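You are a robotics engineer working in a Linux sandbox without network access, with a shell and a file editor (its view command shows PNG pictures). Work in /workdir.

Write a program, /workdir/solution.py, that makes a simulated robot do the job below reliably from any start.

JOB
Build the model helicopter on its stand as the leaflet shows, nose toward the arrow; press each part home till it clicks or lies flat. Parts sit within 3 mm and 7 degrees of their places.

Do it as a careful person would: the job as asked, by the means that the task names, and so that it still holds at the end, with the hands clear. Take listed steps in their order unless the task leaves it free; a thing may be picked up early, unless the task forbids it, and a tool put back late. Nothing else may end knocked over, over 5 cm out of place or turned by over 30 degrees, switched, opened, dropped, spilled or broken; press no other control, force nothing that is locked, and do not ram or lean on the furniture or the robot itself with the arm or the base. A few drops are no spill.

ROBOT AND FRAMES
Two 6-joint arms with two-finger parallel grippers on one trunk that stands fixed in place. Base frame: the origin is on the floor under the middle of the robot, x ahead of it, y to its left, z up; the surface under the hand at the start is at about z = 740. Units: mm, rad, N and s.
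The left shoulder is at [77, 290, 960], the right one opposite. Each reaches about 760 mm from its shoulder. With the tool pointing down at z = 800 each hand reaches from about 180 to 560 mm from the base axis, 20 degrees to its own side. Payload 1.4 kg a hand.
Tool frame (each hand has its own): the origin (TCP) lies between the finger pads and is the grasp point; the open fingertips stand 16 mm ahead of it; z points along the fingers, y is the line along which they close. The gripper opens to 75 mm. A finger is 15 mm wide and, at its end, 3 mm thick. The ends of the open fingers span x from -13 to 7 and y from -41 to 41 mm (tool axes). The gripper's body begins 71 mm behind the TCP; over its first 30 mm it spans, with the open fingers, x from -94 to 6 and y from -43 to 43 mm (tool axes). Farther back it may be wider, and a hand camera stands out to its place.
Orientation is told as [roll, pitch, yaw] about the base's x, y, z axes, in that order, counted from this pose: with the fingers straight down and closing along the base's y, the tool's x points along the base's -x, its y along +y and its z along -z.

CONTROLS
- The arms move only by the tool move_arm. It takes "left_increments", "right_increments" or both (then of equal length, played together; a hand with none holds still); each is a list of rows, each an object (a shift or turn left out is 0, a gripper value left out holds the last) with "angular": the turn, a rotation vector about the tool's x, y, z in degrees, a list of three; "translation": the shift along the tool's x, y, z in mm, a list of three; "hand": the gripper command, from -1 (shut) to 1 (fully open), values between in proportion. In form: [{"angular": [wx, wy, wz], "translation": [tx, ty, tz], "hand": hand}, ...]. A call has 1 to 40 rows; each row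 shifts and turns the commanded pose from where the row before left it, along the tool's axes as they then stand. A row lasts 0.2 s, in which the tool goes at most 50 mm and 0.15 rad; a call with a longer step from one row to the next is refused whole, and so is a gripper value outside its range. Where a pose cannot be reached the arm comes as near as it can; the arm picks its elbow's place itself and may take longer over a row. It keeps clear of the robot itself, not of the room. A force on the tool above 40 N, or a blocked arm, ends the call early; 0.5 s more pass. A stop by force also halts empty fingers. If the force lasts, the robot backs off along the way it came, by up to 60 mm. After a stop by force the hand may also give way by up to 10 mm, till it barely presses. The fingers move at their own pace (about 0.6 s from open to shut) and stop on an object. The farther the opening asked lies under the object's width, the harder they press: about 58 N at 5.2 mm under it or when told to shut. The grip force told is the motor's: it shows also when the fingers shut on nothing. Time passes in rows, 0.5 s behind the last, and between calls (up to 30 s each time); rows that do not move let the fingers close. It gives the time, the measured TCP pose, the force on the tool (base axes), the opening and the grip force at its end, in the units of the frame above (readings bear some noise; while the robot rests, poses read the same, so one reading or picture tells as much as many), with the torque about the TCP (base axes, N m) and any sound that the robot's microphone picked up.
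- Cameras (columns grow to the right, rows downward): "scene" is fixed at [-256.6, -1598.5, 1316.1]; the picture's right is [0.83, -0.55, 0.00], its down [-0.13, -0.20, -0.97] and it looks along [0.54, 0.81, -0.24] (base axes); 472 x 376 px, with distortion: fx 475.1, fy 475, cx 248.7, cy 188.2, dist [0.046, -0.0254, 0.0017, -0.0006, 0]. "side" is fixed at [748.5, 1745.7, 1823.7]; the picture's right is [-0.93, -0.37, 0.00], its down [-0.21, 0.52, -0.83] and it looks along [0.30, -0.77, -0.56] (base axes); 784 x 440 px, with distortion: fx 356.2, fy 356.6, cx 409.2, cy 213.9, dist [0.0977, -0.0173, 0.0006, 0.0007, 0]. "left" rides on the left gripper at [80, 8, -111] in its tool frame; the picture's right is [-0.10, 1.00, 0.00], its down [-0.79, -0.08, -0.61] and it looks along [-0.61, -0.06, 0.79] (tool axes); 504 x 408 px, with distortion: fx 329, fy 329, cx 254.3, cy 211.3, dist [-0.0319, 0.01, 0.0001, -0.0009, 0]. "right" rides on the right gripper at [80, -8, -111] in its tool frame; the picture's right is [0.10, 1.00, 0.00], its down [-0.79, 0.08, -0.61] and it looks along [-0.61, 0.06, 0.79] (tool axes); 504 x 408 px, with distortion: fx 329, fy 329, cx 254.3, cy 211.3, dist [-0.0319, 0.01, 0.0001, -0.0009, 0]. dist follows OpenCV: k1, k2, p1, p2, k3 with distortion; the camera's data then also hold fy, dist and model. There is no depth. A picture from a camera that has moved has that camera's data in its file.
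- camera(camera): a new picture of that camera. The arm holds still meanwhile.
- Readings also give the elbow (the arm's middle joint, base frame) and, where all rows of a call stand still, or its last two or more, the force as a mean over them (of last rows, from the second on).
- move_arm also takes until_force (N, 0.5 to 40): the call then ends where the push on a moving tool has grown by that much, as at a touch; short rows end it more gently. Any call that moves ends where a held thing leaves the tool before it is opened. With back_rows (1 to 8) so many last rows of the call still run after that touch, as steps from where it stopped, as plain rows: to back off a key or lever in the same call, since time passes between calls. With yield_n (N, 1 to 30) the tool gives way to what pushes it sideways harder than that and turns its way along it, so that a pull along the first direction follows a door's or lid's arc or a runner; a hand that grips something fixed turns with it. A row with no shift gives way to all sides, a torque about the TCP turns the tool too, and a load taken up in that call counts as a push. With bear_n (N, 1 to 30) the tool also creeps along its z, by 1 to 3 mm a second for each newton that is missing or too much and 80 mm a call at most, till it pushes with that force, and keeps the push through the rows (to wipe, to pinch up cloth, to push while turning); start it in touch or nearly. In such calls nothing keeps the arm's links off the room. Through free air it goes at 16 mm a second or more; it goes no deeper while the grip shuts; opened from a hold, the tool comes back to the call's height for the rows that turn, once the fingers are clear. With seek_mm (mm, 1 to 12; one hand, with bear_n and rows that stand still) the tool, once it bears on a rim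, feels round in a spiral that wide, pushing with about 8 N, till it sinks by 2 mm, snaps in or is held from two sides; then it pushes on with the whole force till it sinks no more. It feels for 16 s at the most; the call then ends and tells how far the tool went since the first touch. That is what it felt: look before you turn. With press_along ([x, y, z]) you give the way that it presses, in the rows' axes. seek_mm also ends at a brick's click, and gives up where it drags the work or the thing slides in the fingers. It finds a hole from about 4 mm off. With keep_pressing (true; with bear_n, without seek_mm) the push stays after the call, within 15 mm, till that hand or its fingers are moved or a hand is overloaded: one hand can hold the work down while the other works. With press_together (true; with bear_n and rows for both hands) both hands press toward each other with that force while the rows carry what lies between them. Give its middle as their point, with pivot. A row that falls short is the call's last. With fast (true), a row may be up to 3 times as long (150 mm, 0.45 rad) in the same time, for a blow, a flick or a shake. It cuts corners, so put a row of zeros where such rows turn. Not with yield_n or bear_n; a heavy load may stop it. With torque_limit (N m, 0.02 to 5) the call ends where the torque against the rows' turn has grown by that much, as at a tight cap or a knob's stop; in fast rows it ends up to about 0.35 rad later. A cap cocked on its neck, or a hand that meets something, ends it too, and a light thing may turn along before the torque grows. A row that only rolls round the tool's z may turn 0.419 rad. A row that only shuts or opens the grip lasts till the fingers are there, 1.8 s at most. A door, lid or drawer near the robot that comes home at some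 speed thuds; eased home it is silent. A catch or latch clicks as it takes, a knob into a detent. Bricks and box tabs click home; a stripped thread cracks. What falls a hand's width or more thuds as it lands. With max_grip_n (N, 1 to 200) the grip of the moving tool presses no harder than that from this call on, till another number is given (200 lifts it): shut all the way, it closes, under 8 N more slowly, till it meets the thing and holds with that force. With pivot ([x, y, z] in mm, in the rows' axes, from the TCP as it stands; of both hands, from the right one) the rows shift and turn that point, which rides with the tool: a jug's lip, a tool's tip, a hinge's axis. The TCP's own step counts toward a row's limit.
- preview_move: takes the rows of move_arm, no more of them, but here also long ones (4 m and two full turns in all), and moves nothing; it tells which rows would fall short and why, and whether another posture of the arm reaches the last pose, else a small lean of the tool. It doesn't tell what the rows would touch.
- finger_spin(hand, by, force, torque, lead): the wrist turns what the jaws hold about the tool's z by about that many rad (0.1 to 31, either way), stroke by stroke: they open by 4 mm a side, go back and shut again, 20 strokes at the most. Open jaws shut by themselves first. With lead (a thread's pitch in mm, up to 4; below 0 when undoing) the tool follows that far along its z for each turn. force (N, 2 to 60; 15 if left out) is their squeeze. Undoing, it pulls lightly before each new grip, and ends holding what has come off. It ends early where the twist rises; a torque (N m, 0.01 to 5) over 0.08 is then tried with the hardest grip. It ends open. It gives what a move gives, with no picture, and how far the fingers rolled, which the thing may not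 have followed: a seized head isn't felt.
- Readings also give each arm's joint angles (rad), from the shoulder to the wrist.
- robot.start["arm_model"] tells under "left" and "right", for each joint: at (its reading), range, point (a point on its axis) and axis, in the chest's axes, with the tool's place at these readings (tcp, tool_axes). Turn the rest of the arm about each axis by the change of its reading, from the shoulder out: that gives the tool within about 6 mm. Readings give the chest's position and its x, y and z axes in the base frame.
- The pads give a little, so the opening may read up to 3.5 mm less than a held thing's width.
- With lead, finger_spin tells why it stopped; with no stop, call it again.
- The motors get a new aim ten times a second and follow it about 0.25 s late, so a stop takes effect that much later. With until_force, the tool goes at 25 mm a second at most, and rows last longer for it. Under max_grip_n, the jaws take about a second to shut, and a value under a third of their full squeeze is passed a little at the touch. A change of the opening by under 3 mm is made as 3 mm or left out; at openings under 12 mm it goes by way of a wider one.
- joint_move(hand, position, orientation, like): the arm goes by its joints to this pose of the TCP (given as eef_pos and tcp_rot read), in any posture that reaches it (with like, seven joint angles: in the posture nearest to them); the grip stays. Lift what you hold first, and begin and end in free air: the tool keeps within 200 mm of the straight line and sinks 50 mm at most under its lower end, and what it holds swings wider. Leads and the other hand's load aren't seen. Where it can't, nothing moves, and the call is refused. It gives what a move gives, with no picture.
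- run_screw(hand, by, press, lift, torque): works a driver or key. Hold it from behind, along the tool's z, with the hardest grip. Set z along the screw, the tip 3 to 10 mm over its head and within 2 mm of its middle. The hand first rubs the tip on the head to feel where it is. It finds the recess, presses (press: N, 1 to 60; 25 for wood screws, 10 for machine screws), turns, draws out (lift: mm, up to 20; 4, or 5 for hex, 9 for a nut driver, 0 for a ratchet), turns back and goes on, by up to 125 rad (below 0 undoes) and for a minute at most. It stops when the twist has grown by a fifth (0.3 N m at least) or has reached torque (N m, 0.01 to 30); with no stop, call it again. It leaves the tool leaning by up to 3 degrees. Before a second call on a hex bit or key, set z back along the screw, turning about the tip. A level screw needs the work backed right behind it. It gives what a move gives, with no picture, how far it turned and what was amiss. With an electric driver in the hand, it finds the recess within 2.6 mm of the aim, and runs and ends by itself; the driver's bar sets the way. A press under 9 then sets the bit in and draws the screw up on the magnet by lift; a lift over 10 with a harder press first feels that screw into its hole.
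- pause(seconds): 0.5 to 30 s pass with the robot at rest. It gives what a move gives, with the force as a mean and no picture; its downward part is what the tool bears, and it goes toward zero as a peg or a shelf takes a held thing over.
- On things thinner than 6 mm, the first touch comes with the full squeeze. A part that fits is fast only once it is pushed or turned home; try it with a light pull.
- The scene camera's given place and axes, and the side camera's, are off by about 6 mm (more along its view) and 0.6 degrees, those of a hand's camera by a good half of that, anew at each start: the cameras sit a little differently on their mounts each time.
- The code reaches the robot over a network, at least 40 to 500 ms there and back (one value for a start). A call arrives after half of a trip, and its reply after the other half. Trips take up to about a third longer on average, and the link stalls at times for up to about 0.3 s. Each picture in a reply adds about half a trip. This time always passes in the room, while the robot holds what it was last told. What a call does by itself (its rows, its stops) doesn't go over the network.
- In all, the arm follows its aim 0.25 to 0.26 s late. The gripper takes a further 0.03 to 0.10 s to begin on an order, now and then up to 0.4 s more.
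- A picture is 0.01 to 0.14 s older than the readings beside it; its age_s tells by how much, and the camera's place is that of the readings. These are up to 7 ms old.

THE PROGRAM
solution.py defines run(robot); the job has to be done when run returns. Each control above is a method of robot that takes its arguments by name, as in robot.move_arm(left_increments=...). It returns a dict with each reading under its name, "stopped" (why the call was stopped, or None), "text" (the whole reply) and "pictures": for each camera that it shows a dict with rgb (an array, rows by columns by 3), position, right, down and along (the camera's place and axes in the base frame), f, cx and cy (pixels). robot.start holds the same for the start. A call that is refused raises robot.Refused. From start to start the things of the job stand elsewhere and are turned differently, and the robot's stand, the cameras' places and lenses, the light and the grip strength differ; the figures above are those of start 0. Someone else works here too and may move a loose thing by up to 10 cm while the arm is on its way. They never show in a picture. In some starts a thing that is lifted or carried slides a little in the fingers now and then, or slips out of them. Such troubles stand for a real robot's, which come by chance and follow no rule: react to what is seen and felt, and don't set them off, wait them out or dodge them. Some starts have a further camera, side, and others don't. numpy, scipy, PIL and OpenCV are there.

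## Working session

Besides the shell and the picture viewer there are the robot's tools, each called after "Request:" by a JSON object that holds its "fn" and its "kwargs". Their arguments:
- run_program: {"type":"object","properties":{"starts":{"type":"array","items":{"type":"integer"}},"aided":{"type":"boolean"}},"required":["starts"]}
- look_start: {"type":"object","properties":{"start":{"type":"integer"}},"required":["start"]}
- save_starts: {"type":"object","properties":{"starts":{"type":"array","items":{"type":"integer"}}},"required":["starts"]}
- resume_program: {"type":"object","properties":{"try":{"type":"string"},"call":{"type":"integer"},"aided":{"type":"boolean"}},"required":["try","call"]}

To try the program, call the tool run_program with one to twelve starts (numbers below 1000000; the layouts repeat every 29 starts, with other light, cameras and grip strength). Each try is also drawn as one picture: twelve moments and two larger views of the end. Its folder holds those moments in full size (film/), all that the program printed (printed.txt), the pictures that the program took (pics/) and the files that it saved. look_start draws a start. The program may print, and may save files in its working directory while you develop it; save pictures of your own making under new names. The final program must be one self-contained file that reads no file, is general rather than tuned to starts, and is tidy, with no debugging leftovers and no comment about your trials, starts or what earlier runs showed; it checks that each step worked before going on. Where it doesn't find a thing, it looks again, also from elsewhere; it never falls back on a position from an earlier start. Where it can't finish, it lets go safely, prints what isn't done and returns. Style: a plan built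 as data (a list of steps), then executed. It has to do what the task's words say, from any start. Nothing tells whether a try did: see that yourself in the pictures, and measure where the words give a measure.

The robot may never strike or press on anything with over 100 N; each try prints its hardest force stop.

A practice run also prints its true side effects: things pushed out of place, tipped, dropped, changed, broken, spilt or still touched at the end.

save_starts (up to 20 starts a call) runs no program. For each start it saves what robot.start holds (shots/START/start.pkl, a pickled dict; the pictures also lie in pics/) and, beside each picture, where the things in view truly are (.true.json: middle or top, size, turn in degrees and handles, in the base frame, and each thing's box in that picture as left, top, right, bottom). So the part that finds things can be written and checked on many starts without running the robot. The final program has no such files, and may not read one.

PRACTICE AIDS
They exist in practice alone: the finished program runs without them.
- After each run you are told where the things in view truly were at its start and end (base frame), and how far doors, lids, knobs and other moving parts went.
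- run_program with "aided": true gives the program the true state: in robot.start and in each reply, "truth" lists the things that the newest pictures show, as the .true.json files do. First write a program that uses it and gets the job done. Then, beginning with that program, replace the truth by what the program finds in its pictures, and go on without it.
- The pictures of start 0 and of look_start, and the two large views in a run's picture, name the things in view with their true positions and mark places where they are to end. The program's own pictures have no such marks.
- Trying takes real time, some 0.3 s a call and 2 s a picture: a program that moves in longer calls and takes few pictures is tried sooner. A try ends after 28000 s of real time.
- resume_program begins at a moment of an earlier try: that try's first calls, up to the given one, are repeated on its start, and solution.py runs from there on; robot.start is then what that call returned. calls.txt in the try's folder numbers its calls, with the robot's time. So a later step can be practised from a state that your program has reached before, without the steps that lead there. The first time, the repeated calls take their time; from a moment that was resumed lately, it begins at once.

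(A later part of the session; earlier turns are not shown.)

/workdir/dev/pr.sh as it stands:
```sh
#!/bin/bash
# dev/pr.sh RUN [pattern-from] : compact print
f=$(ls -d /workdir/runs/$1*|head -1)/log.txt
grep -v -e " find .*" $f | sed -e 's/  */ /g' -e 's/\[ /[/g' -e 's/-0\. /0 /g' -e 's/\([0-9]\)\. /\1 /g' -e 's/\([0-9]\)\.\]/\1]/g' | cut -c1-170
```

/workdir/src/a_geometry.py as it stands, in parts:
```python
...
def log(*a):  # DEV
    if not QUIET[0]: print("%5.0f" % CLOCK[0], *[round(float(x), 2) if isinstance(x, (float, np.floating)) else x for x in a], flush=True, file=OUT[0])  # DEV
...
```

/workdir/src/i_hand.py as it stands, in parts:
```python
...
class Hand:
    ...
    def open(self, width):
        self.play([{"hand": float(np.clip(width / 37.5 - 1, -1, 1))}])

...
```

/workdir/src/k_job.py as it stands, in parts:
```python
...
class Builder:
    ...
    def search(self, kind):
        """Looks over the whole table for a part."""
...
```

Request:
{"fn": "run_program", "kwargs": {"starts": [0,1,2,3,5,6], "aided": true}}

```text
start 0: the program ran to its end; ended at 1562 s after 786 calls; force stops 0; side effects: none; picture: runs/022_start0/film.png
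truly, at the start (base frame, mm): building stand middle [475.0, -10.0, 749.0], turned -90.0 degrees; flight battery middle [559.0, 420.0, 749.0], turned -98.0 degrees; swashplate middle [281.0, -204.0, 746.0], turned 137.0 degrees; lower rotor middle [628.0, 119.0, 747.0], turned -93.0 degrees; rotor spacer middle [568.0, 37.0, 749.0], turned -140.0 degrees; upper rotor middle [649.0, -174.0, 747.0], turned -93.0 degrees; landing gear middle [357.0, 197.0, 757.0], turned 132.0 degrees; helicopter frame middle [526.0, 211.0, 758.0], turned -80.0 degrees; motor middle [346.0, -267.0, 749.0], turned 82.0 degrees; motor middle [475.0, -350.0, 749.0], turned 86.0 degrees; main shaft middle [566.0, -383.0, 756.0], turned 164.0 degrees; receiver middle [551.0, -151.0, 749.0], turned 91.0 degrees; tail boom middle [410.0, -190.0, 757.0], turned 169.0 degrees; canopy middle [473.0, 423.0, 761.0], turned 73.0 degrees; flybar middle [346.0, -20.0, 749.0], turned 119.0 degrees; shaft block middle [572.0, -280.0, 755.0], turned -90.0 degrees
truly, at the end (base frame, mm): building stand middle [475.0, -10.0, 749.0], turned -90.0 degrees; flight battery middle [474.0, 64.0, 797.0], turned -90.0 degrees; swashplate middle [475.0, -10.0, 838.0], turned -79.0 degrees; lower rotor middle [475.0, -10.0, 851.0], turned -28.0 degrees; rotor spacer middle [475.0, -10.0, 867.0], turned -160.0 degrees; upper rotor middle [475.0, -10.0, 883.0], turned -131.0 degrees; landing gear middle [475.0, -10.0, 769.0], turned 90.0 degrees; helicopter frame middle [475.0, -5.0, 798.0], turned -90.0 degrees; motor middle [475.0, 19.0, 806.0], turned 76.0 degrees; motor middle [475.0, -39.0, 807.0], turned -74.0 degrees; main shaft middle [475.0, -10.0, 846.0], turned -60.0 degrees; receiver middle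 [475.0, -70.0, 797.0], turned 91.0 degrees; tail boom middle [476.0, -155.0, 813.0], turned -90.0 degrees; canopy middle [474.0, 82.0, 810.0], turned -89.0 degrees; flybar middle [475.0, -10.0, 900.0], turned 88.0 degrees; dust cover middle [265.0, -750.0, 779.0], turned -90.0 degrees
cpu 102, time 1562, calls 786, pictures 125

start 1: the program ran to its end; ended at 1326 s after 638 calls; force stops 0; side effects: none; picture: runs/022_start1/film.png
truly, at the start (base frame, mm): building stand middle [487.0, 53.0, 749.0], turned 87.0 degrees; flight battery middle [570.0, 496.0, 749.0], turned 40.0 degrees; swashplate middle [575.0, -311.0, 746.0], turned -176.0 degrees; lower rotor middle [627.0, 225.0, 747.0], turned -90.0 degrees; upper rotor middle [643.0, -89.0, 747.0], turned -89.0 degrees; landing gear middle [443.0, 284.0, 757.0], turned -59.0 degrees; helicopter frame middle [560.0, 332.0, 758.0], turned -94.0 degrees; motor middle [435.0, -106.0, 749.0], turned -14.0 degrees; motor middle [421.0, -220.0, 749.0], turned 170.0 degrees; main shaft middle [496.0, -149.0, 756.0], turned -132.0 degrees; receiver middle [508.0, -240.0, 749.0], turned 19.0 degrees; tail boom middle [343.0, 124.0, 757.0], turned 119.0 degrees; canopy middle [378.0, 434.0, 761.0], turned 25.0 degrees; flybar middle [586.0, 103.0, 749.0], turned -91.0 degrees; dust cover middle [265.0, -650.0, 779.0], turned -90.0 degrees; new comb middle [426.0, -655.0, 756.0], turned -90.0 degrees
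truly, at the end (base frame, mm): building stand middle [487.0, 53.0, 749.0], turned 87.0 degrees; swashplate middle [487.0, 53.0, 838.0], turned -142.0 degrees; lower rotor middle [487.0, 53.0, 851.0], turned -29.0 degrees; rotor spacer middle [487.0, 53.0, 867.0], turned 2.0 degrees; upper rotor middle [487.0, 53.0, 883.0], turned -146.0 degrees; landing gear middle [487.0, 53.0, 769.0], turned -93.0 degrees; helicopter frame middle [486.0, 48.0, 798.0], turned 87.0 degrees; motor middle [488.0, 82.0, 806.0], turned 175.0 degrees; motor middle [485.0, 24.0, 807.0], turned -66.0 degrees; main shaft middle [487.0, 53.0, 846.0], turned -62.0 degrees; receiver middle [490.0, 113.0, 797.0], turned 87.0 degrees; tail boom middle [495.0, 198.0, 813.0], turned 87.0 degrees; canopy middle [481.0, -38.0, 810.0], turned 87.0 degrees; flybar middle [487.0, 53.0, 900.0], turned 86.0 degrees; dust cover middle [265.0, -650.0, 779.0], turned -90.0 degrees; new comb middle [426.0, -655.0, 756.0], turned -90.0 degrees
cpu 104, time 1326, calls 638, pictures 108

start 2: the program ran to its end; ended at 3572 s after 1612 calls; force stops 0; side effects: mh flybar is still touched; picture: runs/022_start2/film.png
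truly, at the start (base frame, mm): building stand middle [385.0, 79.0, 749.0], turned 47.0 degrees; flight battery middle [394.0, 509.0, 749.0], turned -70.0 degrees; swashplate middle [280.0, -193.0, 746.0], turned 14.0 degrees; lower rotor middle [627.0, 175.0, 747.0], turned -90.0 degrees; rotor spacer middle [511.0, 20.0, 749.0], turned -97.0 degrees; upper rotor middle [644.0, -117.0, 747.0], turned -92.0 degrees; landing gear middle [314.0, 279.0, 757.0], turned -175.0 degrees; helicopter frame middle [549.0, 238.0, 758.0], turned -100.0 degrees; motor middle [458.0, -68.0, 749.0], turned -64.0 degrees; motor middle [588.0, -37.0, 749.0], turned 139.0 degrees; main shaft middle [533.0, -238.0, 756.0], turned -3.0 degrees; receiver middle [314.0, -302.0, 749.0], turned 97.0 degrees; tail boom middle [569.0, -326.0, 757.0], turned -26.0 degrees; canopy middle [569.0, 514.0, 761.0], turned 110.0 degrees; flybar middle [391.0, -136.0, 749.0], turned -5.0 degrees; shaft block middle [572.0, -230.0, 755.0], turned -90.0 degrees
truly, at the end (base frame, mm): building stand middle [384.0, 80.0, 749.0], turned 47.0 degrees; flight battery middle [334.0, 26.0, 797.0], turned 47.0 degrees; swashplate middle [384.0, 80.0, 838.0], turned 31.0 degrees; lower rotor middle [384.0, 80.0, 851.0], turned -36.0 degrees; rotor spacer middle [384.0, 80.0, 867.0], turned -99.0 degrees; upper rotor middle [384.0, 80.0, 883.0], turned 29.0 degrees; landing gear middle [384.0, 80.0, 769.0], turned -133.0 degrees; helicopter frame middle [380.0, 76.0, 798.0], turned 47.0 degrees; motor middle [403.0, 101.0, 806.0], turned -56.0 degrees; motor middle [364.0, 58.0, 807.0], turned 120.0 degrees; main shaft middle [384.0, 80.0, 846.0], turned -109.0 degrees; receiver middle [424.0, 124.0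, 797.0], turned -132.0 degrees; tail boom middle [482.0, 187.0, 813.0], turned 48.0 degrees; canopy middle [322.0, 12.0, 810.0], turned 48.0 degrees; flybar middle [234.0, -434.0, 970.0], turned 20.0 degrees; dust cover middle [265.0, -700.0, 779.0], turned -90.0 degrees
Not done: the flybar would not go into its place
cpu 183, time 3572, calls 1612, pictures 448

start 3: the program ran to its end; ended at 1027 s after 500 calls; force stops 0; side effects: mh canopy is still touched; picture: runs/022_start3/film.png
truly, at the start (base frame, mm): building stand middle [371.0, -3.0, 749.0], turned 91.0 degrees; flight battery middle [585.0, 275.0, 749.0], turned 24.0 degrees; swashplate middle [491.0, -219.0, 746.0], turned -7.0 degrees; lower rotor middle [621.0, 51.0, 747.0], turned -86.0 degrees; rotor spacer middle [542.0, -212.0, 749.0], turned -46.0 degrees; upper rotor middle [662.0, -251.0, 747.0], turned 89.0 degrees; landing gear middle [367.0, 193.0, 757.0], turned 128.0 degrees; helicopter frame middle [510.0, 127.0, 758.0], turned -90.0 degrees; motor middle [560.0, -35.0, 749.0], turned 159.0 degrees; motor middle [395.0, -204.0, 749.0], turned 58.0 degrees; main shaft middle [611.0, -355.0, 756.0], turned -2.0 degrees; receiver middle [415.0, -290.0, 749.0], turned 5.0 degrees; tail boom middle [373.0, -388.0, 757.0], turned -110.0 degrees; canopy middle [461.0, 336.0, 761.0], turned -76.0 degrees; flybar middle [508.0, -138.0, 749.0], turned -174.0 degrees; shaft block middle [572.0, -330.0, 755.0], turned -90.0 degrees
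truly, at the end (base frame, mm): building stand middle [371.0, -3.0, 749.0], turned 91.0 degrees; flight battery middle [371.0, -76.0, 797.0], turned -89.0 degrees; swashplate middle [491.0, -219.0, 746.0], turned -7.0 degrees; lower rotor middle [621.0, 51.0, 747.0], turned -86.0 degrees; rotor spacer middle [542.0, -212.0, 749.0], turned -46.0 degrees; upper rotor middle [662.0, -251.0, 747.0], turned 89.0 degrees; landing gear middle [371.0, -3.0, 769.0], turned 91.0 degrees; helicopter frame middle [371.0, -8.0, 798.0], turned 91.0 degrees; motor middle [371.0, 26.0, 807.0], turned -150.0 degrees; motor middle [371.0, -32.0, 807.0], turned -93.0 degrees; main shaft middle [371.0, -3.0, 846.0], turned -60.0 degrees; receiver middle [371.0, 57.0, 797.0], turned 91.0 degrees; tail boom middle [373.0, -388.0, 757.0], turned -110.0 degrees; canopy middle [371.0, -99.0, 843.0], turned 90.0 degrees; flybar middle [508.0, -138.0, 749.0], turned -174.0 degrees; shaft block middle [572.0, -329.0, 755.0], turned -90.0 degrees
Not done: no way was found to bring the canopy to its place
cpu 94, time 1027, calls 500, pictures 75

start 5: the program ran to its end; ended at 223 s after 87 calls; force stops 0; side effects: mh motor0 is still touched; picture: runs/022_start5/film.png
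truly, at the start (base frame, mm): building stand middle [512.0, -97.0, 749.0], turned 105.0 degrees; flight battery middle [659.0, 330.0, 749.0], turned -68.0 degrees; swashplate middle [627.0, -9.0, 746.0], turned -63.0 degrees; lower rotor middle [677.0, 75.0, 747.0], turned -90.0 degrees; rotor spacer middle [393.0, -183.0, 749.0], turned -115.0 degrees; upper rotor middle [717.0, -217.0, 747.0], turned -84.0 degrees; landing gear middle [368.0, 144.0, 757.0], turned -105.0 degrees; helicopter frame middle [566.0, 188.0, 758.0], turned -76.0 degrees; motor middle [621.0, -111.0, 749.0], turned -63.0 degrees; motor middle [509.0, -264.0, 749.0], turned -87.0 degrees; main shaft middle [301.0, -251.0, 756.0], turned -131.0 degrees; receiver middle [626.0, -253.0, 749.0], turned -2.0 degrees; tail boom middle [529.0, -378.0, 765.0], turned -58.0 degrees; canopy middle [408.0, 286.0, 761.0], turned -43.0 degrees; flybar middle [365.0, -75.0, 749.0], turned 111.0 degrees; shaft block middle [622.0, -330.0, 755.0], turned -90.0 degrees
truly, at the end (base frame, mm): building stand middle [512.0, -97.0, 749.0], turned 105.0 degrees; flight battery middle [659.0, 330.0, 749.0], turned -68.0 degrees; swashplate middle [627.0, -9.0, 746.0], turned -63.0 degrees; lower rotor middle [677.0, 75.0, 747.0], turned -90.0 degrees; rotor spacer middle [393.0, -183.0, 749.0], turned -115.0 degrees; upper rotor middle [717.0, -217.0, 747.0], turned -84.0 degrees; landing gear middle [368.0, 144.0, 757.0], turned -105.0 degrees; helicopter frame middle [566.0, 188.0, 758.0], turned -76.0 degrees; motor middle [621.0, -112.0, 771.0], turned 60.0 degrees; motor middle [509.0, -264.0, 749.0], turned -87.0 degrees; main shaft middle [301.0, -251.0, 756.0], turned -131.0 degrees; receiver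 middle [626.0, -253.0, 749.0], turned -2.0 degrees; tail boom middle [529.0, -378.0, 765.0], turned -58.0 degrees; canopy middle [408.0, 286.0, 761.0], turned -43.0 degrees; flybar middle [365.0, -75.0, 749.0], turned 111.0 degrees; shaft block middle [622.0, -330.0, 755.0], turned -90.0 degrees
Not done: no way was found to bring the motor to its place
cpu 69, time 223, calls 87, pictures 28

start 6: the program ran to its end; ended at 56 s after 27 calls; force stops 0; side effects: none; picture: runs/022_start6/film.png
truly, at the start (base frame, mm): building stand middle [514.0, 154.0, 749.0], turned -90.0 degrees; flight battery middle [430.0, 457.0, 749.0], turned -149.0 degrees; swashplate middle [547.0, -185.0, 746.0], turned -60.0 degrees; lower rotor middle [677.0, 225.0, 747.0], turned -90.0 degrees; rotor spacer middle [566.0, -74.0, 749.0], turned 32.0 degrees; upper rotor middle [700.0, -105.0, 747.0], turned -95.0 degrees; landing gear middle [324.0, 327.0, 757.0], turned 116.0 degrees; helicopter frame middle [614.0, 243.0, 758.0], turned -89.0 degrees; motor middle [371.0, -151.0, 749.0], turned 32.0 degrees; motor middle [320.0, -70.0, 749.0], turned 90.0 degrees; main shaft middle [473.0, -171.0, 756.0], turned -147.0 degrees; receiver middle [581.0, -263.0, 749.0], turned -54.0 degrees; tail boom middle [450.0, -315.0, 757.0], turned 171.0 degrees; canopy middle [326.0, 154.0, 761.0], turned 23.0 degrees; flybar middle [326.0, 25.0, 749.0], turned -53.0 degrees; dust cover middle [315.0, -650.0, 779.0], turned -90.0 degrees
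truly, at the end (base frame, mm): building stand middle [514.0, 154.0, 749.0], turned -90.0 degrees; flight battery middle [430.0, 457.0, 749.0], turned -149.0 degrees; swashplate middle [547.0, -185.0, 746.0], turned -60.0 degrees; lower rotor middle [677.0, 225.0, 747.0], turned -90.0 degrees; rotor spacer middle [566.0, -74.0, 749.0], turned 32.0 degrees; upper rotor middle [700.0, -105.0, 747.0], turned -95.0 degrees; landing gear middle [324.0, 327.0, 757.0], turned 116.0 degrees; helicopter frame middle [614.0, 243.0, 758.0], turned -89.0 degrees; motor middle [371.0, -151.0, 749.0], turned 32.0 degrees; motor middle [320.0, -70.0, 749.0], turned 90.0 degrees; main shaft middle [473.0, -171.0, 756.0], turned -147.0 degrees; receiver middle [581.0, -263.0, 749.0], turned -54.0 degrees; tail boom middle [450.0, -315.0, 757.0], turned 171.0 degrees; canopy middle [326.0, 154.0, 761.0], turned 23.0 degrees; flybar middle [326.0, 25.0, 749.0], turned -53.0 degrees; shaft block middle [622.0, -180.0, 755.0], turned -90.0 degrees
Traceback (most recent call last):
  File "solution.py", line 1920, in run
    builder.survey()
    ~~~~~~~~~~~~~~^^
  File "solution.py", line 1712, in survey
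    self.calibrate(self.use(side))
    ~~~~~~~~~~~~~~^^^^^^^^^^^^^^^^
  File "solution.py", line 1687, in calibrate
    chosen = [postures[len(postures) // 2]]
              ~~~~~~~~^^^^^^^^^^^^^^^^^^^^
IndexError: list index out of range
cpu 2, time 56, calls 27, pictures 12
```

```bash
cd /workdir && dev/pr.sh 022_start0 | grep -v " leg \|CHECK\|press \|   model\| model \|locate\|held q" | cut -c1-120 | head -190
```

```text
 126 == landing gear l+14w29 l+14w29
 168 down [-1.5 0.3 -2.6] None [0.1 0.1 0.8]
 172 shut [0.2 0 -0.4] width 29.3 29.6 [-0.1 0.2 0.8]
 172 grip [0 0.1 -0.2 0.3 0 0.4] q 0.78 463
 174 == landing gear l+14w29
 185 land [0.1 -0.4 0 ] [0.9 -1.2 12.8] h 12.92 F [-1.3 0.8 0.5]
 186 land [0.7 -0.3 0 ] [2.5 -1.9 9.1] h 9.34 F [1.1 -0.9 0.8]
 188 land [0.6 -0.3 0 ] [2.1 -2.2 8.8] h 9.23 F [0 -0.1 1.6]
 192 slide [0.2 -0.2 0 ] [0.3 -0.7 3.5] h 3.57 F [-1.1 1.1 0.2]
 199 land [0.2 0 0.1] [1.6 -0.7 12 ] h 11.99 F [-1.7 1.1 0.2]
 201 land [0.3 -0.1 0.1] [2.2 -1.4 8.6] h 8.66 F [-1.2 0.5 0.4]
 202 land [0.3 -0.1 0.1] [2.7 -1.5 7.9] h 8.58 F [0.3 0.2 2.9]
 211 > heard: snap
 214 relaxed [-0.3 0.4 -0.3] [-0.1 0.6 0.3] h 0.67 F [-0.7 0.4 1.7]
 218 RESULT landing gear [-0.2 -0.3 0 -0.4 0.1 1 ]
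 218 == frame l+14w13 l+14w13
 228 down [-0.8 1.2 -1.9] None [0.5 0.1 0.2]
 232 shut [0.5 -0.1 0.6] width 12.5 13.8 [0.7 -0.2 0.8]
 232 grip [-0.1 0 0 0.8 0.1 0.6] q 0.76 587
 233 == frame l+14w12
 244 land [-0.2 0 -0.1] [-1 0.4 6.1] h 6.11 F [2.2 -1.4 -0.2]
 245 land [0 0.1 0 ] [-0.3 0.3 2.7] h 2.75 F [1 -0.2 0 ]
 246 land [0.1 0 0 ] [-0.1 0.5 1.6] h 1.68 F [0.5 -0.1 0.1]
 253 > heard: snap
 256 relaxed [0 0.4 -0.2] [-0.2 0 0.4] h 0.62 F [-0.5 0.7 1 ]
 261 RESULT frame [0 -0.1 0.5 0.1 0.3 0.1]
 261 == motor l+45w18 l-45w18
 272 down [0 1.2 -4.6] None [-0.8 1.1 0.6]
 275 shut [-0.1 1.5 0.5] width 17.9 18 [1.1 -1 0.6]
 275 grip [-0.6 -0.2 -0.8 -1.6 0.3 0.8] q 0.65 51
 276 == motor l-44w17
 286 slid
 290 land [-0.1 0.1 -0.2] [0 0.3 13.4] h 13.5 F [-0.9 0.2 0.3]
 292 land [-0.1 0.1 -0.1] [0.3 0.3 7.8] h 7.96 F [-1.3 0.3 0.6]
 293 land [-0.3 0.3 -0.1] [0.3 -0.2 7.5] h 7.88 F [0 0.1 1.4]
 300 > heard: snap
 303 relaxed [-0.4 -0.5 1 ] [0.2 0.6 -0.7] h -0.72 F [-0.5 -1.4 0.1]
 307 RESULT motor [-0.1 -0.4 0 0.4 0 -0.6]
 307 == motor r+40w18 r-50w18
 325 down [-1.2 -0.9 -2.5] None [-1 -0.1 0.6]
 328 shut [-0.1 0.9 0.1] width 17.5 18 [-1 -0.3 0.1]
 328 grip [-0.1 -0.1 0.1 0.9 0.1 0.8] q 0.68 116
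 330 == motor r-49w17
 343 land [-0.1 -0.1 0 ] [-1.2 -0.4 12.6] h 12.64 F [-0.2 -0.5 -0.1]
 344 land [0.4 0.2 -0.1] [0.9 0.7 9.8] h 9.93 F [-0.3 -0.1 0.6]
 345 land [0.4 0.4 -0.1] [1.1 0.9 9.1] h 9.47 F [-0.8 -0.6 1.5]
 377 relaxed [-0.4 -0.1 0 ] [1.2 -3 1.8] h 1.87 F [-2 -0.1 0.2]
 381 RESULT motor [0.4 -0.3 0 -0.2 0.3 -0.9]
 381 == receiver r+0w21 r+0w21
 393 down [-0.6 -0.6 -6.7] None [-1 -0.5 0.2]
 396 == receiver r+14w21 r+14w21
 413 down [-0.6 -3 -2.5] None [-0.2 -0.1 0.8]
 417 shut [-0.8 -0.4 0.9] width 21.3 21.5 [-0.3 0 0.3]
 417 grip [0.3 -0.2 0.2 -0.8 0.1 1.2] q 0.85 84
 418 == receiver r+15w21
 427 land [0 0.1 0.2] [-0.6 -0.2 7.1] h 7.09 F [0.3 0.1 0 ]
 429 land [-0.2 -0.1 0.2] [0.9 0.1 5.5] h 6.3 F [0.8 -0.4 3.1]
 446 > heard: snap
 449 relaxed [-0.4 0.2 0 ] [-0.2 -1.3 0.5] h 0.64 F [-1.6 -1.1 0.6]
 453 RESULT receiver [-0.5 0.2 0.3 1.4 -0.1 1.4]
 453 == battery l+0w23 l+0w23
 472 down [-0.3 0.5 -1.2] None [1.2 -0.2 0.2]
 475 shut [-0.8 -0.6 0.9] width 23.2 23 [-0.8 -0.1 0.6]
 475 grip [-0.1 -0.2 0.2 0 0 0.5] q 0.94 63
 477 == battery l+0w23
 488 land [0.3 -0.2 0.2] [0.1 0.3 7.4] h 7.45 F [2.1 -1.3 -0.7]
 489 land [0.8 -0.5 0.1] [2.2 -1.6 5.2] h 5.28 F [1.5 -1.1 0.5]
 490 land [0.9 -0.5 0.1] [2.3 -1.7 5.2] h 5.22 F [-0.2 -0.1 0.2]
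 512 relaxed [0.4 -0.3 0.1] [0.5 2.1 -0.5] h -0.16 F [-1.5 0.5 1.4]
 516 RESULT battery [0.5 0.1 0 -1.2 -0.5 1.2]
 516 == main shaft r+49w5 r-54w5
 536 down [-2.1 0.5 -1.6] None [-1 0.1 1 ]
 538 shut [0.4 -0.3 0.6] width 4.9 5.4 [0 0.2 0.5]
 538 grip [0 0 -0.3 0.3 0.1 -0.4] q 0.62 93
 540 == main shaft r-54w4
 553 land [0.2 0.1 -0.1] [0.2 0.9 28.9] h 28.94 F [-1.3 -0.3 0.2]
 554 land [0.5 0.1 0.1] [1.2 1.7 26.1] h 26.08 F [0.3 -0.2 0 ]
 556 land [0.2 0.2 0 ] [0.9 1.2 22 ] h 22.26 F [-1 -1.2 1.1]
 560 slide [0.3 -0.3 0.1] [-0.1 0.6 1.4] h 1.52 F [-0.8 -0.8 0.6]
 569 > heard: snap
 572 relaxed [-0.2 -0.4 -0.3] [-0.2 0.7 -0.8] h -0.54 F [0.5 -1.9 0.9]
 576 RESULT main shaft [0.5 0.5 0 0 0.7 0.1]
 576 == canopy l+14w46 l+14w46
 594 down [-2.2 0 -1.9] None [-0.8 0 0.7]
 596 shut [0 0.2 0.5] width 46.0 46.4 [0.6 0.3 0.6]
 596 grip [-0.1 -0.1 0 0.7 0 1 ] q 0.79 216
 598 == canopy l+15w46
 611 land [-0.3 0.1 -0.2] [-1.9 0.5 20.2] h 20.16 F [-1.3 0.3 0 ]
 612 land [0 0 -0.2] [-0.8 -0.2 16.6] h 16.57 F [1.1 -0.6 0 ]
 614 land [0.1 -0.1 -0.1] [-0.8 -0.1 15.6] h 15.69 F [-0.1 -0.4 0.5]
 617 slide [0.6 -0.1 -0.1] [1.9 -0.5 6.2] h 6.82 F [0.3 0.1 2.4]
 619 slide [0.6 -0.1 -0.1] [1.9 -0.5 6.2] h 6.86 F [1 -0.1 2.6]
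 635 relaxed [0.2 -0.3 0.1] [-0.5 -0.1 1.8] h 2.13 F [-1.2 0.5 1.4]
 643 land [0.3 -0.1 -0.1] [-0.1 0 22.9] h 22.97 F [0.2 0 0.1]
 644 land [0.4 -0.1 0 ] [-0.3 0 19.2] h 19.18 F [0.2 -0.1 0.1]
 646 land [0.6 -0.3 0 ] [0.5 -0.9 18.1] h 18.18 F [0.2 0.1 0.2]
 650 slide [0.1 0.1 0.2] [0 -0.1 2.1] h 2.47 F [-1.7 0.6 1.5]
 656 > heard: snap
 659 relaxed [0.4 -0.1 0.1] [-0.6 -0.6 0.5] h 0.55 F [-0.1 0.3 0.2]
 663 RESULT canopy [-1.2 -0.5 -0.8 0.1 -0.5 0.9]
 663 == tail boom r+35/t-34w5 r+57/t55w5 r+10w15 r+10w15
 686 down [1.3 -1.3 0.1] None [1 1.2 -0.6]
 688 shut [-1.6 -0.5 -1.3] width 4.6 5.3 [-0.2 0.3 0.1]
 688 grip [0.1 -0.1 -0.2 -0.2 0.1 -0.2] q 0.69 290
 690 == tail boom r+57/t54w4 r+10w15 r+10w15
 703 set down 2 [-2.2 -0.6 -1.1] None [-0.3 -0.2 0.1]
 707 == tail boom r+10w15 r+10w15
 720 down [-1.7 -0.9 -3.5] None [-0.3 -0.8 0.8]
 723 shut [-0.3 0.9 0.1] width 15.2 15.0 [-0.5 -0.1 0.3]
 723 grip [0.1 0 0.4 0.3 -0.3 -0.3] q 0.71 165
 724 == tail boom r+9w15
 732 moving
 734 slid
 734 == tail boom r+15w15 r+10w15 r+10w15
 749 set down 2 [-1.1 -0.4 -2.5] None [-0.4 0 -0.1]
 753 == tail boom r+10w15 r+10w15
 759 down [-1.2 -0.1 -3.9] None [-0.4 -0.2 0.9]
 761 shut [0.9 -0.8 -0.2] width 15.2 15.0 [-0.2 0 0.6]
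 761 grip [0 0.2 -0.1 0.6 -0.1 -0.4] q 0.69 165
 763 == tail boom r+9w15
 774 slid
 774 == tail boom r+13w15
 780 land [0 0.2 0.1] [-1.1 0.1 10.3] h 10.3 F [-0.5 -0.4 0.1]
 782 land [0 0.1 0 ] [-0.7 -0.7 9.7] h 10.3 F [-0.3 -0.4 2.5]
 822 land [0.1 0.2 0 ] [-0.1 -0.7 10.3] h 10.46 F [-1.4 -0.6 0.7]
 823 land [0.1 0.2 0 ] [0.1 -0.4 10.1] h 10.62 F [-0.6 -0.2 2.1]
 862 land [0.4 -0.1 -0.2] [0.4 -0.4 11.9] h 11.98 F [0.4 0.2 0.2]
 864 land [0.2 -0.1 -0.1] [-0.1 -0.6 10 ] h 10.37 F [0.7 0.2 1.6]
 896 slide [0.3 -0.8 -0.1] [0.4 -3.6 6.4] h 7.2 F [1.3 1.1 3.1]
 904 land [0 0.4 0.1] [0.9 0.2 12 ] h 12.03 F [-1.6 -1.1 0.1]
 905 land [0.3 0.5 0 ] [2.7 1.2 10.3] h 10.87 F [-0.6 -0.3 2.2]
 923 slide [-0.1 -0.9 -0.3] [0.4 -4.4 5.1] h 5.8 F [-1.5 -1.3 2.8]
 926 == tail boom r+14w15 r-10w15 r-10w15
 943 set down 2 [-0.9 1.1 -3.4] None [1 0.7 -0.6]
 946 == tail boom r-10w15 r-10w15
 962 down [-1.6 -0.4 -2 ] None [-0.1 -0.3 0.6]
 966 shut [0.4 -0.9 0.4] width 15.2 15.0 [-0.7 -0.4 0.3]
 966 grip [-0.2 0 0.1 0.5 0.1 0.5] q 0.75 81
 968 == tail boom r-10w15
 979 slid
 979 == tail boom r-2w15
 985 land [0.5 0.2 0 ] [1.6 0.9 12 ] h 12.39 F [-0.2 -0.3 1.5]
 986 land [0.6 0.3 0 ] [1.8 0.8 11.7] h 12.25 F [0.9 -0.4 2.2]
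 1020 slid
 1020 == tail boom r+1w15 r-10w15 r-10w15
 1034 set down 2 [-0.6 0.4 -7.2] None [0.3 0 -0.2]
 1038 not there
 1038 == tail boom r-10w15 r-10w15
 1049 down [0.3 1.1 -2 ] None [0.1 0.2 0.6]
 1052 shut [-0.6 0.2 0.9] width 15.2 15.0 [0.8 -0.1 0.8]
 1052 grip [-0.2 0.2 0.5 -0.6 -0.1 0.3] q 0.7 86
 1054 == tail boom r-10w15
 1063 slid
 1063 == tail boom r-3w15
 1068 land [0.2 0 -0.1] [1.1 0.2 10.7] h 10.97 F [1.1 0 1.2]
 1070 land [0.3 0 0 ] [1.1 0.3 10.4] h 11.25 F [1.2 -0.1 3.6]
 1085 slide [0.4 0.3 0.2] [-0.2 0.8 8.1] h 9.14 F [-1.7 -1.4 4 ]
 1092 land [0.2 0.1 0.1] [-0.3 -0.3 10.5] h 10.48 F [0 0.1 0.1]
 1093 land [0.4 0.2 0.1] [0.4 0.8 8.5] h 9.14 F [0.2 0 2.5]
 1119 slide [0.2 1.5 0 ] [0.4 3 4.3] h 4.89 F [-0.2 -0.6 2.4]
 1122 slid
 1122 == tail boom r+3w15 r-10w15 r-10w15
 1131 slid
 1131 == tail boom r-9w15 r-10w15 r-10w15
 1140 set down 2 [0.7 -0.3 -2.4] None [0.1 0.1 1.1]
 1143 == tail boom r-10w15 r-10w15
 1149 down [-0.8 0 -2.7] None [-0.9 0.2 0.5]
 1152 shut [0.2 1 0.6] width 15.2 15.0 [0.2 -0.1 0.7]
 1152 grip [-0.1 0.1 0.6 0.7 -0.1 0.8] q 0.64 78
 1153 == tail boom r-10w15
 1166 land [0.3 0.1 0.3] [0.4 0.5 8.6] h 8.66 F [1.4 0.1 0.2]
 1168 land [0.2 0.1 0.4] [0.3 -0.1 7.4] h 8.05 F [0.2 -0.5 2.5]
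 1174 slide [0.4 0.3 0.2] [0.6 0 0.9] h 1.29 F [0.3 0.1 1.6]
 1178 > heard: snap
 1181 relaxed [0.6 0.4 0.1] [0.7 -1.6 -0.6] h -0.24 F [1.8 0.7 1.6]
 1184 RESULT tail boom [-0.2 1.6 0.1 0 0.5 -2.1]
 1184 == swashplate r-14w24 r-14w24
 1198 down [0.1 -0.6 -2.4] None [-0.2 -0.1 0.4]
 1201 shut [0.1 -0.4 -0.4] width 22.0 24.8 [0.3 -0.2 0.4]
 1201 grip [0 0.3 -0.1 0 0 -0.8] q 0.84 64
 1202 == swashplate r-15w22
 1216 land [0.3 0.2 0 ] [0.1 0 69.7] h 69.66 F [-0.4 0.1 -0.2]
 1217 land [0.3 0.2 0 ] [-0.5 -0.1 64.3] h 64.29 F [0.8 0.5 0.1]
 1219 land [0.4 0.2 -0.1] [-0.6 0.1 61.1] h 61.24 F [1.8 1.5 0.5]
 1222 slide [0 0.1 -0.2] [-0.5 -0.9 32.6] h 32.64 F [0.3 0 0.1]
 1225 slide [-0.4 0.1 -0.1] [-0.1 -1.4 7.5] h 7.61 F [0.1 0.8 0.6]
 1227 slide [-0.2 0.2 -0.1] [-0.2 -1.1 3.9] h 3.92 F [-1.4 -1.1 0.1]
 1228 slide [-0.2 0.1 -0.1] [-0.2 -1.1 3.9] h 3.89 F [-0.5 -0.4 0.1]
 1250 relaxed [-0.1 0.6 0.4] [0 -0.9 -0.2] h -0.18 F [-0.5 -0.4 0 ]
 1254 RESULT swashplate [-0.6 0 0 -0.3 0 0.3]
```

```bash
cd /workdir && cat > dev/sm.py <<'E'
"""python dev/sm.py RUNPREFIX [from-kind]: one line per move"""
import sys,glob,re
for f in sorted(glob.glob('/workdir/runs/%s*/log.txt'%sys.argv[1])):
    print('#####',f.split('/')[-2]);out=[];legs=0;on=len(sys.argv)<3
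    def add(s):
        if out: out[-1]+=' '+s
    for l in open(f):
        t,l=l[:5].strip(),re.sub(r'\s+',' ',l[6:].strip()).replace('[ ','[').replace(' ]',']').replace('-0. ','0 ').replace('. ',' ').replace('.]',']')
        h=re.search(r' h (\S+)',l)
        if l.startswith('leg'): legs+=1;continue
        if legs: add('L%d'%legs);legs=0
        if l.startswith('CHECK'): ck=l[6:]
        elif l.startswith('=='): on=on or sys.argv[2] in l;out.append('%s/%s %s:'%(t,ck,l[3:])) if on else 0
        elif l.startswith('land'):
            if out: out[-1]=re.sub(r' \|\S+$','',out[-1])
            add('|%.0f'%float(h[1]))
        elif l.startswith('slide'):
            if out: out[-1]=re.sub(r' s[-\d]+$','',out[-1])
            add('s%.0f'%float(h[1]))
        elif l.startswith('press'): last=l.split()[1]
        elif l.startswith('relaxed'): add('P%s h%.1f'%(last,float(h[1])))
        elif l.startswith('> heard'): add(l[9:].upper())
        elif l.startswith('RESULT'): add('R'+l[l.index('['):])
        elif l.startswith('grip'): add('q'+l.split(' q ')[1].split()[0])
        elif l.startswith('held q'): hq=l
        elif l.startswith('slid'): add('SLID('+hq[7:]+')')
        elif l.startswith('down'):
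            if 'None' not in l or abs(float(l.split(']')[0].split()[-1]))>5: add(l[:70])
        elif l.startswith(('model','locate','shut','set down','moving')): pass
        elif out: add('{'+l[:90]+'}')
        elif on and not l.startswith('find'): print(t,l[:100])
    print('\n'.join(o[:420] for o in out))
E
python dev/sm.py 022_start0 swash; python dev/sm.py 022_start1; python dev/sm.py 022_start3;  python dev/sm.py 022_start5
```

```text
##### 022_start0
1184/616 swashplate r-14w24 r-14w24: q0.84
1202/625 swashplate r-15w22: |61 s4 P32 h-0.2 R[-0.6 0 0 -0.3 0 0.3]
1254/649 lower rotor l+40w17 l+40w17: q0.2
1283/661 lower rotor l+39w16: |51 s2 P32 h1.4 R[3.6 -0.2 12 -3.3 -1.4 2.5]
1334/683 spacer l+25w14 l+25w14: q0.71
1353/693 spacer l+25w14: SLID(0.51 0.67 40 [0 -0.1 0 -0.7 0 2.1]) |37 L1 s2 P32 h1.6 R[0 -0.6 0 0 0.3 0.2]
1396/715 upper rotor r+35w17 r+35w17: q0.16
1420/724 upper rotor r+34w16: {stand moved} |24 L1 s2 P32 h1.6
1470/745 flybar r+29w15 r+29w15: q0.77
1490/755 flybar r+29w14: {find None None}
1522/769 flybar r+30w14: {stand moved} |8 L1 s3 SNAP P12 h1.4 R[0.9 -0.4 0 0.5 0 1]
##### 022_start1
115/62 flybar l+35w15 l+35w15 l-10w15 l-10w15: q0.77
166/75 flybar l+34w14 l-10w15 l-10w15:
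185/86 landing gear l+10w29 l+10w29: q0.77
202/95 landing gear l+10w29: |8 L1 SNAP P17 h0.8 R[0.2 0.2 -0.3 0.3 -0.1 0.8]
228/110 frame l+10w32 l+10w32: down [-0.8 -0.5 -5.2] None [-1.5 -0.3 0.2] q0.82
247/120 frame l+10w31: |2 SNAP P17 h0.5 R[-0.2 0.2 -0.2 -0.2 0.1 0.1]
278/137 motor r+45w18 r-45w18: q0.72
303/148 motor r-44w17: |11 L1 s3 P12 h3.3 |11 L2 s3 P12 h2.4 R[-0.2 0.2 0 0 0 -0.5]
358/178 motor r+0w18 r+0w18 l+45w18 l-45w18: q0.78
376/187 motor r+0w17 l+45w18 l-45w18:
393/197 motor l+45w18 l-45w18: down [-1.2 0.8 -6.9] None [0.4 -0.2 0.5]
418/209 motor r-40w18 r+50w18: q0.73
452/225 motor r+50w17: |9 L2 SNAP P12 h0.2 {stand moved} R[-0.3 0 0 1.1 5.1 0.9]
484/241 receiver r+40w21 r+40w21: q0.81
501/249 receiver r+39w21: {stand moved} |5 L1 SNAP P17 h-0.4 {> stopped in row 4 (right hand): the held thing left the tool} R[-0.8 -0.4 1.4 -0.8 -0.4 0.6]
536/266 battery l+25w23 l+25w23: q0.93
558/274 battery l+24w23: |5 L8 s1 P32 h-0.9 R[1.1 -0.2 -0.2 0.9 0.3 1.1]
613/302 main shaft r-35w13 r+70w13: down [-3.3 -5 -21.1] None [-0.8 -1.1 5.4]
638/312 main shaft r+50w5 r-54w5: q0.56
662/321 main shaft r-54w4: |24 L1 s3 SNAP P17 h1.7 R[-0.3 -0.3 0 -0.2 -0.3 -0]
706/341 canopy l+0w46 l+0w46 r+14w46 r+14w46: q0.75
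726/350 canopy l+0w45 r+14w46 r+14w46:
746/361 canopy r+14w46 r+14w46: q0.7
771/371 canopy r+15w45: |14 s2 SNAP P17 h0.3 R[-1.2 -0.5 -0.1 0.1 -0.2 0.9]
801/388 tail boom l+34/t-34w5 l+56/t55w5 l+10w15 l+10w15: q0.69
827/398 tail boom l+55/t54w4 l+10w15 l+10w15:
847/408 tail boom l+10w15 l+10w15: q0.68
868/420 tail boom l+9w15: SLID(0.68 0.78 166 [0.3 -5.9 -0.7 -3.6 -0.1 4.4])
872/423 tail boom l+15w15 l-4w15 l-4w15:
888/432 tail boom l-4w15 l-4w15: q0.67
910/443 tail boom l-5w15: |3 s2 SNAP P17 h0.4 R[-0.3 0.9 -0.2 -1.3 0 1.8]
937/459 swashplate r+29w24 r+29w24: q0.95
962/471 swashplate r+30w23: |66 L1 s4 P32 h-1.7 R[0.8 0.1 0 0.1 -0.4 -0.2]
1017/496 lower rotor l+40w17 l+40w17: q0.32
1042/505 lower rotor l+40w15: SLID(0.27 0.81 255 [4.4 -1 8 -2.9 -0.5 4.5])
1052/508 lower rotor l+41w15: |58 L14 |58 L1 s3 P32 h2.5 R[-0.2 -0.1 -0.1 0.8 0.2 0.9]
1133/552 spacer r+29w14 r+29w14: q0.63
1156/562 spacer r+30w13: |42 L2 s1 P32 h0.6 R[0.6 0.3 0 0.5 -0.1 0]
1210/586 upper rotor r+40w17 r+40w17: q0.14
1228/594 upper rotor r+39w16: {route cost 15.75} |20 L1 s1 {> stops so far: 1} {> stopped in row 14 (right hand): the arm was blocked} {> stops so far: 1} P32 h-0.4 {> stops so far: 1} {> stops so far: 1} {> stops so far: 1} R[-0.1 2 8.5 -1.8 0.4 0.2]
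1269/614 flybar l-10w15 l-10w15: {> stops so far: 1} {> stops so far: 1} {> stops so far: 1} {> stops so far: 1} {> stops so far: 1} q0.79 {> stops so far: 1}
1290/622 flybar l-9w15: {> stops so far: 1} {> stops so far: 1} {> stops so far: 1} {> stops so far: 1} |11 {> stops so far: 1} |8 {> stops so far: 1} L1 {> stops so far: 1} {> stops so far: 1} SNAP {> stops so far: 1} {> stops so far: 1} P17 h0.5 {> stops so far: 1} {> stops so far: 1} {> stops so far: 1} R[0 -0.5 -0.4 0.2 0.7 -0.4] {> stops so far: 1}
##### 022_start3
129/61 landing gear l+0w29 l+0w29: q0.79
177/71 landing gear l+0w29: |7 L10 s3 SNAP P17 h1.6 R[0.6 -0.3 0.1 0.4 -0.2 1]
225/98 frame l+0w32 l+0w32: down [-1.5 0 -5.1] None [-0.1 -0.1 0.3] q0.84
245/109 frame l+0w31: |2 SNAP P17 h0.3 R[0 0.5 -0.1 -0.2 0.1 -0]
276/126 motor r-30w18 r+59w18: q0.76
300/135 motor r+59w17: |9 L1 s2 P12 h1.9 {stand moved} R[0.1 -0.4 0 -6.9 -0.1 1.1]
330/150 motor l+40w18 l-50w18: {not there} {find motor 0.43 0.07 0.11 0.03 [537.3 -12.8 749.1]}
346/154 motor l+45s18w18 l-45w18: q0.61
362/162 motor l-44w17: |14 L1 s6 SLID(0.74 0.85 104 [-0.3 0.9 -0.2 1.5 0.1 -1.7]) {stand moved} |12 L10 s4 P12 h3.9 |11 L1 s3 P12 h3.2 |11 L2 s3 P12 h2.8
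469/223 motor l-46w17 l+0w18 l+0w18:
495/233 motor l+0w18 l+0w18: q0.66
509/240 motor l+0w17: |10 L1 s2 P12 h2.0 R[0.5 -1.5 0 1 0.7 1.2]
540/257 receiver r+0w21 r+0w21: q0.85
563/267 receiver r+0w21: |5 L1 SNAP P17 h0.1 R[0.4 -0.4 0.2 -0.2 0.2 0.9]
591/283 battery l+19w23 l+19w23: q0.86
619/295 battery l+19w23: |6 L1 P32 h0.4 R[-0.9 -1.1 -0.3 2 0.7 0.8]
658/315 main shaft r+15/t-14w5 r+4w5 r-45w13 r+59w13: q0.51
693/330 main shaft r+3w4 r-45w13 r+59w13: {not there} {find main shaft 0.36 0.18 0.07 0.10 0.08 0.06 0.11 0.06 0.07 [281 -250.6 770.3]}
711/339 main shaft r-45w13 r+59w13: q0.51
732/352 main shaft r+60w12: SLID(0.57 0.76 162 [0 -1.4 0.1 -5.4 0 -1.5])
740/354 main shaft r+61w12: |23 L13 s1 SNAP P17 h-1.1 R[0.3 0.3 0 -1.9 0.1 -0]
796/383 canopy l+10w46 l+10w46: q0.71
818/392 canopy l+10w46: |13 s8 P32 h3.4 |18 L1 s8 P32 h1.2 SLID(0.5 0.62 183 [-1 0 0.6 -2.2 0.2 5.2])
895/429 canopy l+10w46: |11 s4 P32 h2.5 SLID(0.62 0.73 166 [0 -1 -0.2 2.8 -0.2 0.1]) |16 L1 s8 P32 h7.0 |12 s4 P32 h3.5 |17 L1 s7 P32 h6.6
1027/500 canopy: {TROUBLE no way was found to bring the canopy to its place}
1027/500 canopy: {TROUBLE no way was found to bring the canopy to its place}
##### 022_start5
142/64 motor r+45s33w18 r+45w18 l-40w18 l+50w18: down [-3.3 -1 -6.2] None [-2.6 -1.5 0.7]
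203/76 motor r+40s33w18 r+40w18 l-40w18 l+50w18: down [-1.5 -0.8 -5.4] None [-1.8 -1.1 0.1] q0.56
223/87 motor: {TROUBLE no way was found to bring the motor to its place}
223/87 motor: {TROUBLE no way was found to bring the motor to its place}
```

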